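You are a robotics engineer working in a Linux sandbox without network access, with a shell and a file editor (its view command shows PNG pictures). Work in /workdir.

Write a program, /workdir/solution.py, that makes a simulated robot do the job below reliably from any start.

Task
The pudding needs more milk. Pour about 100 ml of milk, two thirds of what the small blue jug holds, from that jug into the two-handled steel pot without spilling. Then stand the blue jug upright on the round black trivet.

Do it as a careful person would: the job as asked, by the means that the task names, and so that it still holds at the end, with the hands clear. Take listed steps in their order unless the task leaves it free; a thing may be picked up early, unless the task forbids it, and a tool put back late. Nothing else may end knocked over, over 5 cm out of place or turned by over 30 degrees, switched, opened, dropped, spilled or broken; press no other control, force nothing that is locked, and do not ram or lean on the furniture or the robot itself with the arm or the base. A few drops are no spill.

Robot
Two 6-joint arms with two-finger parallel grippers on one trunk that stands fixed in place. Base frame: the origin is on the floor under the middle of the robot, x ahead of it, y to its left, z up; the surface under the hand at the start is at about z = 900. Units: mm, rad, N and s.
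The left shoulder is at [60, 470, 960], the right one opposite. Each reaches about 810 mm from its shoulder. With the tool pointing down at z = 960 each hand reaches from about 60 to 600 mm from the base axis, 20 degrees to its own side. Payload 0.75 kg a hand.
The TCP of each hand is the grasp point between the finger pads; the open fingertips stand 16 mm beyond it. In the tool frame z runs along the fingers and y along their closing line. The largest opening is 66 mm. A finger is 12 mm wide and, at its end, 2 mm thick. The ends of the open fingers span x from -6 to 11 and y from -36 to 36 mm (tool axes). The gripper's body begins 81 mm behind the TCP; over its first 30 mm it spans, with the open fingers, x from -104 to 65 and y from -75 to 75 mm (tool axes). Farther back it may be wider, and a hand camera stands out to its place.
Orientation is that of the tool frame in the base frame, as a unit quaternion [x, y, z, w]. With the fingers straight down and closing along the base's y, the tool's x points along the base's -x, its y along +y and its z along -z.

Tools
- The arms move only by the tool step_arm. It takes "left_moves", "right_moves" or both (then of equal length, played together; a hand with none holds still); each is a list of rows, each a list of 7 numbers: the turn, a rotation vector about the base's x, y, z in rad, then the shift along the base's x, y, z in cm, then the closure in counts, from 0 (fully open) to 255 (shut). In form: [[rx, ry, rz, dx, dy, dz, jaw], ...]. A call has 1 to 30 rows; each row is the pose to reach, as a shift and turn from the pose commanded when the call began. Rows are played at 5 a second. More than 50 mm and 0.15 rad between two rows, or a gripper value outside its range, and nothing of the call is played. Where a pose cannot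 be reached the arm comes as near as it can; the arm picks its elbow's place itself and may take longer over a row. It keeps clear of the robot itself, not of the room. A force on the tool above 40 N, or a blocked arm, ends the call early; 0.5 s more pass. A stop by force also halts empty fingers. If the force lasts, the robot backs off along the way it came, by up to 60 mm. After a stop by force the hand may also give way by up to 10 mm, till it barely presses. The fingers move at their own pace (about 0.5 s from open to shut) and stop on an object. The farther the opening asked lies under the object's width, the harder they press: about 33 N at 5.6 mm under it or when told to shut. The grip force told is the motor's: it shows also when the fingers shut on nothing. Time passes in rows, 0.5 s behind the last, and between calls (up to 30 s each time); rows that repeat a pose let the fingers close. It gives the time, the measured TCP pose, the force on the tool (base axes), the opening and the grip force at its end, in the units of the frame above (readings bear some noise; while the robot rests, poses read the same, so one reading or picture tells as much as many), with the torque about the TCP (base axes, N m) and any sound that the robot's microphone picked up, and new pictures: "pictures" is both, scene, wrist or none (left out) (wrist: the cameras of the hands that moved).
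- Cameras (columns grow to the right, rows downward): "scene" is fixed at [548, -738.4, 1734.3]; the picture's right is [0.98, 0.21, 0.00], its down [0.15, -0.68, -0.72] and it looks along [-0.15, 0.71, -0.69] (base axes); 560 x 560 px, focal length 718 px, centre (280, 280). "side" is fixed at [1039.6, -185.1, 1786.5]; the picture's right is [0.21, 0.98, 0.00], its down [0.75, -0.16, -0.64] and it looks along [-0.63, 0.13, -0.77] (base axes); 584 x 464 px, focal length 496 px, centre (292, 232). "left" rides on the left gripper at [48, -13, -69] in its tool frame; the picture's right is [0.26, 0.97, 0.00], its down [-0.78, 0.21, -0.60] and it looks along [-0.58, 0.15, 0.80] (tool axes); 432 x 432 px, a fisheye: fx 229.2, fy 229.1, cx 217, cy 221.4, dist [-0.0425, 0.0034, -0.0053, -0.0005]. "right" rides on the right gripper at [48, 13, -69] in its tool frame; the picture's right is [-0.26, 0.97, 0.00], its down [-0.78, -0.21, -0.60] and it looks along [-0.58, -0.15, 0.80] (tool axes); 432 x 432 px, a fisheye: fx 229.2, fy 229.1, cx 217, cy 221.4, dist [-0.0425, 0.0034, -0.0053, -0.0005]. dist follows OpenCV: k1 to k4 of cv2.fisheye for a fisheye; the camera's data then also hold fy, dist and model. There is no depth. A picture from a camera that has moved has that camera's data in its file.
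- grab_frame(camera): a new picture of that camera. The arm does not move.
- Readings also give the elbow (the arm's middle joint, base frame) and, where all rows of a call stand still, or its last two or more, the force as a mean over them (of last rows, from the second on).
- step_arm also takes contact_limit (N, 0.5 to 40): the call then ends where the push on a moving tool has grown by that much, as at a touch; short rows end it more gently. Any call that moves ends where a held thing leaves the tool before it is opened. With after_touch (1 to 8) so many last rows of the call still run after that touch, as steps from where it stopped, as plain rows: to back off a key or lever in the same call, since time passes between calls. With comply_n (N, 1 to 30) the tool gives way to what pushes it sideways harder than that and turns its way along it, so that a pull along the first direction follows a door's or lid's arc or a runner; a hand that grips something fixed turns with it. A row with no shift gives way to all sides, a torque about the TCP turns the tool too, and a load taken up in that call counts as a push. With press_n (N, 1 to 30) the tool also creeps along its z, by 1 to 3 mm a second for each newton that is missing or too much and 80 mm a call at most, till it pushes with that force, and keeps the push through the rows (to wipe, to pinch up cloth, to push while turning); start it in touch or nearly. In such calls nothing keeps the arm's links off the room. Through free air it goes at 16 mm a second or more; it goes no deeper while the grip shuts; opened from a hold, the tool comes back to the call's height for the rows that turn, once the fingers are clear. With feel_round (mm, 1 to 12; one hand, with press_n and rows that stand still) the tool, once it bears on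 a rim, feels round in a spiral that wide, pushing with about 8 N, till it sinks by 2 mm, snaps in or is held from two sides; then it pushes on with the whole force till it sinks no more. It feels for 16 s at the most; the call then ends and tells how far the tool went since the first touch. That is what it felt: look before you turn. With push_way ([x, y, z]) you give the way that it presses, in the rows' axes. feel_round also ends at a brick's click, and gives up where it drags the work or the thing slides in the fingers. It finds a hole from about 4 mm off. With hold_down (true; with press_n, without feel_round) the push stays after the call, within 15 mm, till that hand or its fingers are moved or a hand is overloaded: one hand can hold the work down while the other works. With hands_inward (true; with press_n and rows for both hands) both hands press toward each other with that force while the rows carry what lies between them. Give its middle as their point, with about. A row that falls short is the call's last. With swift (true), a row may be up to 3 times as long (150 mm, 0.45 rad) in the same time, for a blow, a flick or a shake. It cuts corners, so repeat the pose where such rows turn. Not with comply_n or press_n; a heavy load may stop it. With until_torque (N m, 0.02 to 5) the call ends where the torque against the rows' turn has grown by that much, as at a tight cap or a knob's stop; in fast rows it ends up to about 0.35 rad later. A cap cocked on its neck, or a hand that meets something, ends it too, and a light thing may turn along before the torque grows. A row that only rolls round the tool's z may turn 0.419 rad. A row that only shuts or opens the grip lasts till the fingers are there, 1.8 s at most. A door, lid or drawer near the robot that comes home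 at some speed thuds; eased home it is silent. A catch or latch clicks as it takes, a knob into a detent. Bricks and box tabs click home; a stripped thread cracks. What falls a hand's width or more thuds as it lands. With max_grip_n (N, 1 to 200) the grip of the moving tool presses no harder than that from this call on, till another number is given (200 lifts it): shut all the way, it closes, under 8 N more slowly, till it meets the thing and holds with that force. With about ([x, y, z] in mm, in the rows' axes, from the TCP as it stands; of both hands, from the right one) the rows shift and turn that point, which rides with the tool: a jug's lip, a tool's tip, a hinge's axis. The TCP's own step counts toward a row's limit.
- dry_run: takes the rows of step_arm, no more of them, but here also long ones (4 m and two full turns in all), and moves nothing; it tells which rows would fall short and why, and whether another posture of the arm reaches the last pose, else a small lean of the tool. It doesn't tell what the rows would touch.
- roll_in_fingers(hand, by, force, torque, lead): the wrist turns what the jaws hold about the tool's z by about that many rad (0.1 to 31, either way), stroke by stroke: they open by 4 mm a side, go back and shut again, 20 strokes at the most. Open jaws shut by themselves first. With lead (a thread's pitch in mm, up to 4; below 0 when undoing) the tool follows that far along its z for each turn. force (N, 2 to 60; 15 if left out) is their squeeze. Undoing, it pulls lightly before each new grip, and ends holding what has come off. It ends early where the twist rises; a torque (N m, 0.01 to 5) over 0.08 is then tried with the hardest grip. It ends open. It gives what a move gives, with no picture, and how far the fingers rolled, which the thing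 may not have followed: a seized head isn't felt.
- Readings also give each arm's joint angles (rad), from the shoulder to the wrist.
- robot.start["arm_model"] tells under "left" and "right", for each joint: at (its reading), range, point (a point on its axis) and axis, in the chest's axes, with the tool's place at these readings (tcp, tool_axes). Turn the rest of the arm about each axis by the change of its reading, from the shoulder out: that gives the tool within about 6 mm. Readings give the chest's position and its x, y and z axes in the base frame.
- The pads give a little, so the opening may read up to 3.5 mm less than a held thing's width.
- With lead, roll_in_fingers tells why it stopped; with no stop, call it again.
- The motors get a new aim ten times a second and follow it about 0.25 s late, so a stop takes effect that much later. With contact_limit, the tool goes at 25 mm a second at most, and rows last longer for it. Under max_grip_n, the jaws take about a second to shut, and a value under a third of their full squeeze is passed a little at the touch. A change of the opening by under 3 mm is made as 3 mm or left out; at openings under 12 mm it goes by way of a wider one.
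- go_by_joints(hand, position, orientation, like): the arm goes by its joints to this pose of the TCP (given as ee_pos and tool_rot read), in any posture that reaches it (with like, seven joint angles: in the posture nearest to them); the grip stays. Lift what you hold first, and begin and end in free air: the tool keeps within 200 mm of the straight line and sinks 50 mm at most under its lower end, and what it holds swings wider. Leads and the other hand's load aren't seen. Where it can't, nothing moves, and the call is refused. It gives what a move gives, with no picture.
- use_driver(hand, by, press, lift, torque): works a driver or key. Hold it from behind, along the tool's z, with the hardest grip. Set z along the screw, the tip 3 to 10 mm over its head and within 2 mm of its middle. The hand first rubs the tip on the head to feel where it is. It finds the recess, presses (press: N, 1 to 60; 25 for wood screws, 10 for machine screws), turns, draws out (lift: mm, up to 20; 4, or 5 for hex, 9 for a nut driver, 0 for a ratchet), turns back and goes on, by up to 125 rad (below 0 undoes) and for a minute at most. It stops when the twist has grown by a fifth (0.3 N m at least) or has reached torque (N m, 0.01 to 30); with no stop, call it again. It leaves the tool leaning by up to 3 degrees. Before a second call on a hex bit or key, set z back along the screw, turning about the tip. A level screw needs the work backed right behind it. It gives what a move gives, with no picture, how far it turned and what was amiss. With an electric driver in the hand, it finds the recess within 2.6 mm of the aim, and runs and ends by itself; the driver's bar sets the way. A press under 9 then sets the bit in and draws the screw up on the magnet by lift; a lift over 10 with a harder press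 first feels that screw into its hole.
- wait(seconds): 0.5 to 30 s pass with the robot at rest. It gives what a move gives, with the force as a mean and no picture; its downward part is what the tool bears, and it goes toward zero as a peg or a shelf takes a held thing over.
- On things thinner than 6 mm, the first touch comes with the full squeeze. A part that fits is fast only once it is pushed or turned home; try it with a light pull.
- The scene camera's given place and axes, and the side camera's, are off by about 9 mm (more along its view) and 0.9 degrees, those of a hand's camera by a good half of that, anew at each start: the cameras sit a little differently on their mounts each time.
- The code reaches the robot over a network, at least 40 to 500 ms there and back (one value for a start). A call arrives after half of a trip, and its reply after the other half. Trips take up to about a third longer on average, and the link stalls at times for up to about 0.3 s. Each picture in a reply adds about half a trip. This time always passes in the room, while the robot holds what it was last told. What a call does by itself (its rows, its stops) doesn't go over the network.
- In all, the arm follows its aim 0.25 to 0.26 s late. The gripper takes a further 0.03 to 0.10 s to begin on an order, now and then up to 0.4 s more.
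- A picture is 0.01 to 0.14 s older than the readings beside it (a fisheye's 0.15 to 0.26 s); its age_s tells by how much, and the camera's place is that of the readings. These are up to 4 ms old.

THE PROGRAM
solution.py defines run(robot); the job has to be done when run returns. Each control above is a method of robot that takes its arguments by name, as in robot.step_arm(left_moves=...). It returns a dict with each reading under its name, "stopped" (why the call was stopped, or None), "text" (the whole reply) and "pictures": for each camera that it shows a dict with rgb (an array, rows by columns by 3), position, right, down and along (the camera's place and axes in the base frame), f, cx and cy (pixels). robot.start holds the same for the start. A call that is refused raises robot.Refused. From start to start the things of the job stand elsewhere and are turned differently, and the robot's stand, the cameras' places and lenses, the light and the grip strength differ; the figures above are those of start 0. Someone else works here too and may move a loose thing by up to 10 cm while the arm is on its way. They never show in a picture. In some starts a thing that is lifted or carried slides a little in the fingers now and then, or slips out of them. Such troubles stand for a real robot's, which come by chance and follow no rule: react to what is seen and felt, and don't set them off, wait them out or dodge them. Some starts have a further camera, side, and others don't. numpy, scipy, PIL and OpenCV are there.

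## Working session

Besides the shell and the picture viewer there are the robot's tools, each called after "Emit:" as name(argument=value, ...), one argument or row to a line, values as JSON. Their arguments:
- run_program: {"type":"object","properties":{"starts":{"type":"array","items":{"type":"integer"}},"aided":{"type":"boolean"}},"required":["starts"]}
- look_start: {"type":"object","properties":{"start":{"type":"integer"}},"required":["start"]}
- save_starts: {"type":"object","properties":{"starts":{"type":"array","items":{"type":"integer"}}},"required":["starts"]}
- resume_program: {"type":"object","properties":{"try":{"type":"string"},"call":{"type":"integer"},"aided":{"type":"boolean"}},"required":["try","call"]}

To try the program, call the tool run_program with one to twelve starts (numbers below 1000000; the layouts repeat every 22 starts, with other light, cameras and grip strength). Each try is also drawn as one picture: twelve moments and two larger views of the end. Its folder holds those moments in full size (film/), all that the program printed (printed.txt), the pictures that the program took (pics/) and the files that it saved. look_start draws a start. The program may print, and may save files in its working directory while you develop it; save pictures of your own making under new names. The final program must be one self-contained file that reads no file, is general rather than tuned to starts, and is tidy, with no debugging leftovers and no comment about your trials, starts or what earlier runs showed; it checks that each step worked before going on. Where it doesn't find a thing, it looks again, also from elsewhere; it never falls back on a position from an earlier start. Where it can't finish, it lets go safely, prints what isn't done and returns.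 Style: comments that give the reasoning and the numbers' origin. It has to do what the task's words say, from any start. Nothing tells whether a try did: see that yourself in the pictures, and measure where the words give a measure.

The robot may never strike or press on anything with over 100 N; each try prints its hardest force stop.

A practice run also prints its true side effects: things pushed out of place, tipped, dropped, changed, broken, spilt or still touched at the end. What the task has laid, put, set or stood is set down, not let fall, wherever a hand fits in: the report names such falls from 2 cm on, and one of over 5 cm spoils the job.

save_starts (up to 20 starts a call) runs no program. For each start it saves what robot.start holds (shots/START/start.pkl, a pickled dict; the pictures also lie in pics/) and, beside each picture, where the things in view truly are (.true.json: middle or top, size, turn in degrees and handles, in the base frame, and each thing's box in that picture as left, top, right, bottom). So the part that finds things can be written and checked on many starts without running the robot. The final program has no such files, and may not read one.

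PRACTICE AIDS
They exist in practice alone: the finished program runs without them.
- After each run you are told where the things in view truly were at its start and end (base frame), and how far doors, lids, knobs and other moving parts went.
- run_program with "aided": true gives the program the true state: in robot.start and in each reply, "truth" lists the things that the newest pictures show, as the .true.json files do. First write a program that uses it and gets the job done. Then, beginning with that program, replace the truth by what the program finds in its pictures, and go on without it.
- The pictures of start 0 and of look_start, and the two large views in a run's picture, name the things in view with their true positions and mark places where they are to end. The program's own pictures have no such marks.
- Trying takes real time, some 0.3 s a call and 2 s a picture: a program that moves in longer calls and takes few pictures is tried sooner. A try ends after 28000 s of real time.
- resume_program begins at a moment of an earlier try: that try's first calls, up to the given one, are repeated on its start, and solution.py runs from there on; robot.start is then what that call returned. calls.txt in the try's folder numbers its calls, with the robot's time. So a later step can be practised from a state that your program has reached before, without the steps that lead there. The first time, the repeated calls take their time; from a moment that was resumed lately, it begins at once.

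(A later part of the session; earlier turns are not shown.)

Emit:
run_program(
  starts=[149,150,152,153,155,156,157,158,160,161,162],
  aided=false,
)

```text
start 149: the program ran to its end; ended at 419 s after 273 calls; force stops 0; side effects: none; picture: runs/029_start149/film.png
truly, at the start (base frame, mm): milk jug middle [353.0, 198.0, 950.0], turned 34.0 degrees; steel pot middle [530.0, -70.0, 951.0], turned -90.0 degrees; trivet top [591.0, 221.0, 918.0], turned -61.0 degrees; ramekin middle [597.0, -525.0, 932.0], turned -53.0 degrees; ramekin middle [597.0, -395.0, 932.0], turned -90.0 degrees; trivet middle [591.0, 221.0, 909.0], turned -61.0 degrees; ramekin middle [597.0, -655.0, 932.0], turned -16.0 degrees; wooden tray middle [662.0, -525.0, 931.0], turned -90.0 degrees
truly, at the end (base frame, mm): milk jug middle [591.0, 208.0, 968.0], turned -31.0 degrees; steel pot middle [530.0, -70.0, 951.0], turned -90.0 degrees; ramekin middle [597.0, -525.0, 932.0], turned -53.0 degrees; ramekin middle [597.0, -395.0, 932.0], turned -90.0 degrees; ramekin middle [597.0, -655.0, 932.0], turned -16.0 degrees; oven temperature dial middle [535.0, 481.0, 808.0], turned to 0.0 degrees (shut 0.0, open 260.0); front right knob middle [643.0, 567.0, 921.0], turned to 0.0 degrees (shut 0.0, open 160.0); wooden tray middle [662.0, -525.0, 931.0], turned -90.0 degrees
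truly, parts that move: top baking drawer unit drawer slides from 0 (shut) to 470 (open) mm: 0 at the start, 0 to 0 on the way, 0 at the end; oven temperature dial turns from 0 (shut) to 260 (open) degrees: 0 at the start, 0 to 0 on the way, 0 at the end; front right knob turns from 0 (shut) to 160 (open) degrees: 0 at the start, 0 to 0 on the way, 0 at the end; back right knob turns from 0 (shut) to 160 (open) degrees: 0 at the start, 0 to 0 on the way, 0 at the end; second baking drawer unit drawer slides from 0 (shut) to 470 (open) mm: 0 at the start, 0 to 0 on the way, 0 at the end; kitchen scale tare button slides from 0 (shut) to 2 (open) mm: -0 at the start, -0 to -0 on the way, -0 at the end; back left knob turns from 0 (shut) to 160 (open) degrees: 0 at the start, 0 to 0 on the way, 0 at the end; front left knob turns from 0 (shut) to 160 (open) degrees: 0 at the start, 0 to 0 on the way, 0 at the end
Hitch: cannot make out the right fingers.
Hitch: cannot make out the right fingers.
Hitch: cannot make out the right fingers.
Hitch: cannot make out the right fingers.
Done: about 97 of 100 ml are poured.
Done: the jug stands upright on the trivet.

start 150: the program ran to its end; ended at 263 s after 139 calls; force stops 0; side effects: none; picture: runs/029_start150/film.png
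truly, at the start (base frame, mm): milk jug middle [370.0, 75.0, 950.0], turned -128.0 degrees; steel pot middle [580.0, -20.0, 951.0], turned -90.0 degrees; trivet top [657.0, 282.0, 918.0], turned 102.0 degrees; ramekin middle [647.0, -475.0, 932.0], turned -53.0 degrees; ramekin middle [647.0, -345.0, 932.0], turned -90.0 degrees; ramekin middle [647.0, -605.0, 932.0], turned -16.0 degrees
truly, at the end (base frame, mm): milk jug middle [666.0, 273.0, 968.0], turned -19.0 degrees; steel pot middle [580.0, -20.0, 951.0], turned -90.0 degrees; ramekin middle [647.0, -475.0, 932.0], turned -53.0 degrees; ramekin middle [647.0, -345.0, 932.0], turned -90.0 degrees; ramekin middle [647.0, -605.0, 932.0], turned -16.0 degrees
truly, parts that move: top baking drawer unit drawer slides from 0 (shut) to 470 (open) mm: 0 at the start, 0 to 0 on the way, 0 at the end; second baking drawer unit drawer slides from 0 (shut) to 470 (open) mm: 0 at the start, 0 to 0 on the way, 0 at the end; kitchen scale tare button slides from 0 (shut) to 2 (open) mm: -0 at the start, -0 to -0 on the way, -0 at the end; oven temperature dial turns from 0 (shut) to 260 (open) degrees: 0 at the start, 0 to 0 on the way, 0 at the end; front right knob turns from 0 (shut) to 160 (open) degrees: 0 at the start, 0 to 0 on the way, 0 at the end; back right knob turns from 0 (shut) to 160 (open) degrees: 0 at the start, 0 to 0 on the way, 0 at the end; back left knob turns from 0 (shut) to 160 (open) degrees: 0 at the start, 0 to 0 on the way, 0 at the end
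Done: about 96 of 100 ml are poured.
Done: the jug stands upright on the trivet.

start 152: the program ran to its end; ended at 311 s after 200 calls; force stops 0; side effects: none; picture: runs/029_start152/film.png
truly, at the start (base frame, mm): milk jug middle [366.0, 143.0, 950.0], turned 130.0 degrees; steel pot middle [530.0, -120.0, 951.0], turned -90.0 degrees; trivet top [596.0, 197.0, 918.0], turned 156.0 degrees; ramekin middle [597.0, -445.0, 932.0], turned -90.0 degrees; ramekin middle [597.0, -575.0, 932.0], turned -53.0 degrees; trivet middle [596.0, 197.0, 909.0], turned 156.0 degrees; ramekin middle [597.0, -705.0, 932.0], turned -16.0 degrees; wooden tray middle [662.0, -575.0, 931.0], turned -90.0 degrees
truly, at the end (base frame, mm): milk jug middle [588.0, 206.0, 968.0], turned -17.0 degrees; steel pot middle [530.0, -120.0, 951.0], turned -90.0 degrees; trivet top [596.0, 197.0, 918.0], turned 156.0 degrees; ramekin middle [597.0, -445.0, 932.0], turned -90.0 degrees; ramekin middle [597.0, -575.0, 932.0], turned -53.0 degrees; front right knob middle [643.0, 517.0, 921.0], turned to 0.0 degrees (shut 0.0, open 160.0); oven temperature dial middle [535.0, 431.0, 808.0], turned to 0.0 degrees (shut 0.0, open 260.0); back right knob middle [643.0, 570.0, 921.0], turned to 0.0 degrees (shut 0.0, open 160.0); back left knob middle [643.0, 623.0, 921.0], turned to 0.0 degrees (shut 0.0, open 160.0)
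truly, parts that move: top baking drawer unit drawer slides from 0 (shut) to 470 (open) mm: 0 at the start, 0 to 0 on the way, 0 at the end; oven temperature dial turns from 0 (shut) to 260 (open) degrees: 0 at the start, 0 to 0 on the way, 0 at the end; front right knob turns from 0 (shut) to 160 (open) degrees: 0 at the start, 0 to 0 on the way, 0 at the end; back right knob turns from 0 (shut) to 160 (open) degrees: 0 at the start, 0 to 0 on the way, 0 at the end; back left knob turns from 0 (shut) to 160 (open) degrees: 0 at the start, 0 to 0 on the way, 0 at the end; second baking drawer unit drawer slides from 0 (shut) to 470 (open) mm: 0 at the start, 0 to 0 on the way, 0 at the end; kitchen scale tare button slides from 0 (shut) to 2 (open) mm: -0 at the start, -0 to -0 on the way, -0 at the end; front left knob turns from 0 (shut) to 160 (open) degrees: 0 at the start, 0 to 0 on the way, 0 at the end
Done: about 102 of 100 ml are poured.
Done: the jug stands upright on the trivet.

start 153: the program ran to its end; ended at 572 s after 435 calls; force stops 0; side effects: none; picture: runs/029_start153/film.png
truly, at the start (base frame, mm): milk jug middle [342.0, 76.0, 950.0], turned -74.0 degrees; steel pot middle [530.0, -70.0, 951.0], turned -90.0 degrees; trivet top [588.0, 245.0, 918.0], turned 24.0 degrees; ramekin middle [597.0, -525.0, 932.0], turned -53.0 degrees; ramekin middle [597.0, -395.0, 932.0], turned -90.0 degrees; ramekin middle [597.0, -655.0, 932.0], turned -16.0 degrees; trivet middle [588.0, 245.0, 909.0], turned 24.0 degrees; wooden tray middle [662.0, -525.0, 931.0], turned -90.0 degrees
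truly, at the end (base frame, mm): milk jug middle [596.0, 233.0, 968.0], turned -32.0 degrees; steel pot middle [530.0, -70.0, 951.0], turned -90.0 degrees; trivet top [588.0, 245.0, 918.0], turned 24.0 degrees; ramekin middle [597.0, -525.0, 932.0], turned -53.0 degrees; ramekin middle [597.0, -395.0, 932.0], turned -90.0 degrees; ramekin middle [597.0, -655.0, 932.0], turned -16.0 degrees; front right knob middle [643.0, 567.0, 921.0], turned to 0.0 degrees (shut 0.0, open 160.0); wooden tray middle [662.0, -525.0, 931.0], turned -90.0 degrees
truly, parts that move: top baking drawer unit drawer slides from 0 (shut) to 470 (open) mm: 0 at the start, 0 to 0 on the way, 0 at the end; front right knob turns from 0 (shut) to 160 (open) degrees: 0 at the start, 0 to 0 on the way, 0 at the end; back right knob turns from 0 (shut) to 160 (open) degrees: 0 at the start, 0 to 0 on the way, 0 at the end; second baking drawer unit drawer slides from 0 (shut) to 470 (open) mm: 0 at the start, 0 to 0 on the way, 0 at the end; kitchen scale tare button slides from 0 (shut) to 2 (open) mm: -0 at the start, -0 to -0 on the way, -0 at the end; oven temperature dial turns from 0 (shut) to 260 (open) degrees: 0 at the start, 0 to 0 on the way, 0 at the end; back left knob turns from 0 (shut) to 160 (open) degrees: 0 at the start, 0 to 0 on the way, 0 at the end; front left knob turns from 0 (shut) to 160 (open) degrees: 0 at the start, 0 to 0 on the way, 0 at the end
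Done: about 93 of 100 ml are poured.
Done: the jug stands upright on the trivet.

start 155: the program ran to its end; ended at 1177 s after 541 calls; force stops 0; side effects: cream jug tipped; spilled 47 ml or g; something was spilt; picture: runs/029_start155/film.png
truly, at the start (base frame, mm): milk jug middle [326.0, 171.0, 950.0], turned 116.0 degrees; steel pot middle [530.0, -70.0, 951.0], turned -90.0 degrees; trivet top [582.0, 215.0, 918.0], turned 109.0 degrees; ramekin middle [597.0, -525.0, 932.0], turned -53.0 degrees; ramekin middle [597.0, -395.0, 932.0], turned -90.0 degrees; ramekin middle [597.0, -655.0, 932.0], turned -16.0 degrees; trivet middle [582.0, 215.0, 909.0], turned 109.0 degrees; wooden tray middle [662.0, -525.0, 931.0], turned -90.0 degrees
truly, at the end (base frame, mm): milk jug middle [428.0, 112.0, 929.0], turned -37.0 degrees; steel pot middle [530.0, -70.0, 951.0], turned -90.0 degrees; trivet top [582.0, 215.0, 918.0], turned 109.0 degrees; ramekin middle [597.0, -525.0, 932.0], turned -53.0 degrees; ramekin middle [597.0, -395.0, 932.0], turned -90.0 degrees; ramekin middle [597.0, -655.0, 932.0], turned -16.0 degrees; oven temperature dial middle [535.0, 481.0, 808.0], turned to 0.0 degrees (shut 0.0, open 260.0); front right knob middle [643.0, 567.0, 921.0], turned to 0.0 degrees (shut 0.0, open 160.0); back right knob middle [643.0, 620.0, 921.0], turned to 0.0 degrees (shut 0.0, open 160.0)
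truly, parts that move: top baking drawer unit drawer slides from 0 (shut) to 470 (open) mm: 0 at the start, 0 to 0 on the way, 0 at the end; oven temperature dial turns from 0 (shut) to 260 (open) degrees: 0 at the start, 0 to 0 on the way, 0 at the end; front right knob turns from 0 (shut) to 160 (open) degrees: 0 at the start, 0 to 0 on the way, 0 at the end; back right knob turns from 0 (shut) to 160 (open) degrees: 0 at the start, 0 to 0 on the way, 0 at the end; second baking drawer unit drawer slides from 0 (shut) to 470 (open) mm: 0 at the start, 0 to 0 on the way, 0 at the end; kitchen scale tare button slides from 0 (shut) to 2 (open) mm: -0 at the start, -0 to -0 on the way, -0 at the end; back left knob turns from 0 (shut) to 160 (open) degrees: 0 at the start, 0 to 0 on the way, 0 at the end; front left knob turns from 0 (shut) to 160 (open) degrees: 0 at the start, 0 to 0 on the way, 0 at the end
Giving up: trying again does not help.
Hitch: the jug is not standing where it was.
Done: about 98 of 100 ml are poured.
Not done: the jug does not stand upright on the trivet.

start 156: the program ran to its end; ended at 289 s after 154 calls; force stops 0; side effects: none; picture: runs/029_start156/film.png
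truly, at the start (base frame, mm): milk jug middle [345.0, -11.0, 950.0], turned 92.0 degrees; steel pot middle [530.0, -120.0, 951.0], turned -90.0 degrees; trivet top [561.0, 206.0, 918.0], turned 91.0 degrees; ramekin middle [597.0, -445.0, 932.0], turned -90.0 degrees; ramekin middle [597.0, -575.0, 932.0], turned -53.0 degrees; front right knob middle [643.0, 517.0, 921.0], turned to 0.0 degrees (shut 0.0, open 160.0); oven temperature dial middle [535.0, 431.0, 808.0], turned to 0.0 degrees (shut 0.0, open 260.0); back right knob middle [643.0, 570.0, 921.0], turned to 0.0 degrees (shut 0.0, open 160.0); back left knob middle [643.0, 623.0, 921.0], turned to 0.0 degrees (shut 0.0, open 160.0); ramekin middle [597.0, -705.0, 932.0], turned -16.0 degrees; trivet middle [561.0, 206.0, 909.0], turned 91.0 degrees
truly, at the end (base frame, mm): milk jug middle [584.0, 194.0, 968.0], turned 3.0 degrees; steel pot middle [530.0, -120.0, 951.0], turned -90.0 degrees; trivet top [561.0, 206.0, 918.0], turned 91.0 degrees; ramekin middle [597.0, -445.0, 932.0], turned -90.0 degrees; ramekin middle [597.0, -575.0, 932.0], turned -53.0 degrees; front right knob middle [643.0, 517.0, 921.0], turned to 0.0 degrees (shut 0.0, open 160.0); oven temperature dial middle [535.0, 431.0, 808.0], turned to 0.0 degrees (shut 0.0, open 260.0); back right knob middle [643.0, 570.0, 921.0], turned to 0.0 degrees (shut 0.0, open 160.0)
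truly, parts that move: front right knob turns from 0 (shut) to 160 (open) degrees: 0 at the start, 0 to 0 on the way, 0 at the end; oven temperature dial turns from 0 (shut) to 260 (open) degrees: 0 at the start, 0 to 0 on the way, 0 at the end; back right knob turns from 0 (shut) to 160 (open) degrees: 0 at the start, 0 to 0 on the way, 0 at the end; back left knob turns from 0 (shut) to 160 (open) degrees: 0 at the start, 0 to 0 on the way, 0 at the end; top baking drawer unit drawer slides from 0 (shut) to 470 (open) mm: 0 at the start, 0 to 0 on the way, 0 at the end; kitchen scale tare button slides from 0 (shut) to 2 (open) mm: -0 at the start, -0 to -0 on the way, -0 at the end; second baking drawer unit drawer slides from 0 (shut) to 470 (open) mm: 0 at the start, 0 to 0 on the way, 0 at the end; front left knob turns from 0 (shut) to 160 (open) degrees: 0 at the start, 0 to 0 on the way, 0 at the end
Done: about 90 of 100 ml are poured.
Done: the jug stands upright on the trivet.

start 157: the program ran to its end; ended at 340 s after 243 calls; force stops 0; side effects: none; picture: runs/029_start157/film.png
truly, at the start (base frame, mm): milk jug middle [287.0, 252.0, 950.0], turned 76.0 degrees; steel pot middle [524.0, -60.0, 951.0], turned 94.0 degrees; trivet top [550.0, 282.0, 918.0], turned 115.0 degrees; ramekin middle [597.0, -475.0, 932.0], turned -53.0 degrees; trivet middle [550.0, 282.0, 909.0], turned 115.0 degrees; ramekin middle [597.0, -345.0, 932.0], turned -90.0 degrees; ramekin middle [597.0, -605.0, 932.0], turned -16.0 degrees; wooden tray middle [662.0, -475.0, 931.0], turned -90.0 degrees
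truly, at the end (base frame, mm): milk jug middle [539.0, 291.0, 968.0], turned 135.0 degrees; steel pot middle [524.0, -60.0, 951.0], turned 94.0 degrees; trivet top [550.0, 282.0, 918.0], turned 116.0 degrees; ramekin middle [597.0, -475.0, 932.0], turned -53.0 degrees; trivet middle [550.0, 282.0, 909.0], turned 116.0 degrees; ramekin middle [597.0, -345.0, 932.0], turned -90.0 degrees; ramekin middle [597.0, -605.0, 932.0], turned -16.0 degrees; oven temperature dial middle [535.0, 531.0, 808.0], turned to 0.0 degrees (shut 0.0, open 260.0); front right knob middle [643.0, 617.0, 921.0], turned to 0.0 degrees (shut 0.0, open 160.0)
truly, parts that move: oven temperature dial turns from 0 (shut) to 260 (open) degrees: 0 at the start, 0 to 0 on the way, 0 at the end; front right knob turns from 0 (shut) to 160 (open) degrees: 0 at the start, 0 to 0 on the way, 0 at the end; top baking drawer unit drawer slides from 0 (shut) to 470 (open) mm: 0 at the start, 0 to 0 on the way, 0 at the end; second baking drawer unit drawer slides from 0 (shut) to 470 (open) mm: 0 at the start, 0 to 0 on the way, 0 at the end; kitchen scale tare button slides from 0 (shut) to 2 (open) mm: -0 at the start, -0 to -0 on the way, -0 at the end; back right knob turns from 0 (shut) to 160 (open) degrees: 0 at the start, 0 to 0 on the way, 0 at the end; back left knob turns from 0 (shut) to 160 (open) degrees: 0 at the start, 0 to 0 on the way, 0 at the end
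Done: about 97 of 100 ml are poured.
Done: the jug stands upright on the trivet.

start 158: the program ran to its end; ended at 309 s after 197 calls; force stops 0; side effects: none; picture: runs/029_start158/film.png
truly, at the start (base frame, mm): milk jug middle [322.0, 145.0, 950.0], turned -103.0 degrees; steel pot middle [530.0, -70.0, 951.0], turned -90.0 degrees; trivet top [560.0, 246.0, 918.0], turned -158.0 degrees; ramekin middle [597.0, -525.0, 932.0], turned -53.0 degrees; ramekin middle [597.0, -395.0, 932.0], turned -90.0 degrees; trivet middle [560.0, 246.0, 909.0], turned -158.0 degrees; ramekin middle [597.0, -655.0, 932.0], turned -16.0 degrees; wooden tray middle [662.0, -525.0, 931.0], turned -90.0 degrees
truly, at the end (base frame, mm): milk jug middle [558.0, 251.0, 968.0], turned 119.0 degrees; steel pot middle [530.0, -70.0, 951.0], turned -90.0 degrees; trivet top [560.0, 246.0, 918.0], turned -158.0 degrees; ramekin middle [597.0, -525.0, 932.0], turned -53.0 degrees; ramekin middle [597.0, -395.0, 932.0], turned -90.0 degrees; ramekin middle [597.0, -655.0, 932.0], turned -16.0 degrees; trivet middle [560.0, 246.0, 909.0], turned -158.0 degrees; oven temperature dial middle [535.0, 481.0, 808.0], turned to 0.0 degrees (shut 0.0, open 260.0); front right knob middle [643.0, 567.0, 921.0], turned to 0.0 degrees (shut 0.0, open 160.0); wooden tray middle [662.0, -525.0, 931.0], turned -90.0 degrees
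truly, parts that move: top baking drawer unit drawer slides from 0 (shut) to 470 (open) mm: 0 at the start, 0 to 0 on the way, 0 at the end; front right knob turns from 0 (shut) to 160 (open) degrees: 0 at the start, 0 to 0 on the way, 0 at the end; second baking drawer unit drawer slides from 0 (shut) to 470 (open) mm: 0 at the start, 0 to 0 on the way, 0 at the end; oven temperature dial turns from 0 (shut) to 260 (open) degrees: 0 at the start, 0 to 0 on the way, 0 at the end; kitchen scale tare button slides from 0 (shut) to 2 (open) mm: -0 at the start, -0 to -0 on the way, -0 at the end; back right knob turns from 0 (shut) to 160 (open) degrees: 0 at the start, 0 to 0 on the way, 0 at the end
Done: about 105 of 100 ml are poured.
Done: the jug stands upright on the trivet.

start 160: the program ran to its end; ended at 386 s after 256 calls; force stops 0; side effects: none; picture: runs/029_start160/film.png
truly, at the start (base frame, mm): milk jug middle [294.0, 162.0, 950.0], turned -118.0 degrees; steel pot middle [530.0, -70.0, 951.0], turned -90.0 degrees; trivet top [619.0, 235.0, 918.0], turned 104.0 degrees; ramekin middle [597.0, -525.0, 932.0], turned -53.0 degrees; ramekin middle [597.0, -395.0, 932.0], turned -90.0 degrees; ramekin middle [597.0, -655.0, 932.0], turned -16.0 degrees; trivet middle [619.0, 235.0, 909.0], turned 104.0 degrees; wooden tray middle [662.0, -525.0, 931.0], turned -90.0 degrees
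truly, at the end (base frame, mm): milk jug middle [612.0, 235.0, 968.0], turned -11.0 degrees; steel pot middle [530.0, -70.0, 951.0], turned -90.0 degrees; trivet top [619.0, 235.0, 918.0], turned 104.0 degrees; ramekin middle [597.0, -525.0, 932.0], turned -53.0 degrees; ramekin middle [597.0, -395.0, 932.0], turned -90.0 degrees; ramekin middle [597.0, -655.0, 932.0], turned -16.0 degrees; oven temperature dial middle [535.0, 481.0, 808.0], turned to 0.0 degrees (shut 0.0, open 260.0); front right knob middle [643.0, 567.0, 921.0], turned to 0.0 degrees (shut 0.0, open 160.0); back right knob middle [643.0, 620.0, 921.0], turned to 0.0 degrees (shut 0.0, open 160.0); wooden tray middle [662.0, -525.0, 931.0], turned -90.0 degrees
truly, parts that move: oven temperature dial turns from 0 (shut) to 260 (open) degrees: 0 at the start, 0 to 0 on the way, 0 at the end; front right knob turns from 0 (shut) to 160 (open) degrees: 0 at the start, 0 to 0 on the way, 0 at the end; back right knob turns from 0 (shut) to 160 (open) degrees: 0 at the start, 0 to 0 on the way, 0 at the end; top baking drawer unit drawer slides from 0 (shut) to 470 (open) mm: 0 at the start, 0 to 0 on the way, 0 at the end; second baking drawer unit drawer slides from 0 (shut) to 470 (open) mm: 0 at the start, 0 to 0 on the way, 0 at the end; kitchen scale tare button slides from 0 (shut) to 2 (open) mm: -0 at the start, -0 to -0 on the way, -0 at the end; back left knob turns from 0 (shut) to 160 (open) degrees: 0 at the start, 0 to 0 on the way, 0 at the end; front left knob turns from 0 (shut) to 160 (open) degrees: 0 at the start, 0 to 0 on the way, 0 at the end
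Done: about 104 of 100 ml are poured.
Done: the jug stands upright on the trivet.

start 161: the program ran to its end; ended at 397 s after 246 calls; force stops 0; side effects: none; picture: runs/029_start161/film.png
truly, at the start (base frame, mm): milk jug middle [445.0, 123.0, 950.0], turned -103.0 degrees; steel pot middle [580.0, -120.0, 951.0], turned -90.0 degrees; trivet top [665.0, 193.0, 918.0], turned -87.0 degrees; ramekin middle [647.0, -445.0, 932.0], turned -90.0 degrees; ramekin middle [647.0, -575.0, 932.0], turned -53.0 degrees
truly, at the end (base frame, mm): milk jug middle [656.0, 192.0, 968.0], turned -19.0 degrees; steel pot middle [580.0, -120.0, 951.0], turned -90.0 degrees; trivet top [665.0, 193.0, 918.0], turned -87.0 degrees; ramekin middle [647.0, -445.0, 932.0], turned -90.0 degrees; ramekin middle [647.0, -575.0, 932.0], turned -53.0 degrees
truly, parts that move: top baking drawer unit drawer slides from 0 (shut) to 470 (open) mm: 0 at the start, 0 to 0 on the way, 0 at the end; oven temperature dial turns from 0 (shut) to 260 (open) degrees: 0 at the start, 0 to 0 on the way, 0 at the end; front right knob turns from 0 (shut) to 160 (open) degrees: 0 at the start, 0 to 0 on the way, 0 at the end; second baking drawer unit drawer slides from 0 (shut) to 470 (open) mm: 0 at the start, 0 to 0 on the way, 0 at the end; kitchen scale tare button slides from 0 (shut) to 2 (open) mm: -0 at the start, -0 to -0 on the way, -0 at the end; back right knob turns from 0 (shut) to 160 (open) degrees: 0 at the start, 0 to 0 on the way, 0 at the end; back left knob turns from 0 (shut) to 160 (open) degrees: 0 at the start, 0 to 0 on the way, 0 at the end; front left knob turns from 0 (shut) to 160 (open) degrees: 0 at the start, 0 to 0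 on the way, 0 at the end
Done: about 96 of 100 ml are poured.
Done: the jug stands upright on the trivet.

start 162: the program ran to its end; ended at 327 s after 199 calls; force stops 0; side effects: none; picture: runs/029_start162/film.png
truly, at the start (base frame, mm): milk jug middle [295.0, -27.0, 950.0], turned 177.0 degrees; steel pot middle [530.0, -120.0, 951.0], turned -90.0 degrees; trivet top [550.0, 195.0, 918.0], turned 18.0 degrees; ramekin middle [597.0, -445.0, 932.0], turned -90.0 degrees; ramekin middle [597.0, -575.0, 932.0], turned -53.0 degrees; front right knob middle [643.0, 517.0, 921.0], turned to 0.0 degrees (shut 0.0, open 160.0); oven temperature dial middle [535.0, 431.0, 808.0], turned to 0.0 degrees (shut 0.0, open 260.0); back right knob middle [643.0, 570.0, 921.0], turned to 0.0 degrees (shut 0.0, open 160.0); ramekin middle [597.0, -705.0, 932.0], turned -16.0 degrees; back left knob middle [643.0, 623.0, 921.0], turned to 0.0 degrees (shut 0.0, open 160.0); trivet middle [550.0, 195.0, 909.0], turned 18.0 degrees; wooden tray middle [662.0, -575.0, 931.0], turned -90.0 degrees
truly, at the end (base frame, mm): milk jug middle [568.0, 177.0, 968.0], turned -3.0 degrees; steel pot middle [530.0, -120.0, 951.0], turned -90.0 degrees; trivet top [550.0, 195.0, 918.0], turned 18.0 degrees; ramekin middle [597.0, -445.0, 932.0], turned -90.0 degrees; ramekin middle [597.0, -575.0, 932.0], turned -53.0 degrees; front right knob middle [643.0, 517.0, 921.0], turned to 0.0 degrees (shut 0.0, open 160.0); oven temperature dial middle [535.0, 431.0, 808.0], turned to 0.0 degrees (shut 0.0, open 260.0); back right knob middle [643.0, 570.0, 921.0], turned to 0.0 degrees (shut 0.0, open 160.0)
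truly, parts that move: front right knob turns from 0 (shut) to 160 (open) degrees: 0 at the start, 0 to 0 on the way, 0 at the end; oven temperature dial turns from 0 (shut) to 260 (open) degrees: 0 at the start, 0 to 0 on the way, 0 at the end; back right knob turns from 0 (shut) to 160 (open) degrees: 0 at the start, 0 to 0 on the way, 0 at the end; back left knob turns from 0 (shut) to 160 (open) degrees: 0 at the start, 0 to 0 on the way, 0 at the end; top baking drawer unit drawer slides from 0 (shut) to 470 (open) mm: 0 at the start, 0 to 0 on the way, 0 at the end; kitchen scale tare button slides from 0 (shut) to 2 (open) mm: -0 at the start, -0 to -0 on the way, -0 at the end; second baking drawer unit drawer slides from 0 (shut) to 470 (open) mm: 0 at the start, 0 to 0 on the way, 0 at the end; front left knob turns from 0 (shut) to 160 (open) degrees: 0 at the start, 0 to 0 on the way, 0 at the end
Done: about 103 of 100 ml are poured.
Done: the jug stands upright on the trivet.
```

```bash
cd /workdir; ls; ls runs | tail -30; ls runs/029_start155; cat runs/029_start155/printed.txt; wc -l solution.py; md5sum solution.py
```

```text
dev
pics
runs
shots
solution.py
start0
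026_start132
027_start123
027_start124
027_start128
027_start132
027_start137
027_start22
028_start142
028_start143
028_start144
028_start145
028_start146
028_start147
028_start148
028_start151
028_start154
028_start159
028_start163
028_start176
029_start149
029_start150
029_start152
029_start153
029_start155
029_start156
029_start157
029_start158
029_start160
029_start161
029_start162
calls.txt
film
film.png
pics
printed.txt
solution.py
Giving up: trying again does not help.
Hitch: the jug is not standing where it was.
Done: about 98 of 100 ml are poured.
Not done: the jug does not stand upright on the trivet.
1472 solution.py
d9412525566b6c6df21a33b58465aef6  solution.py
```

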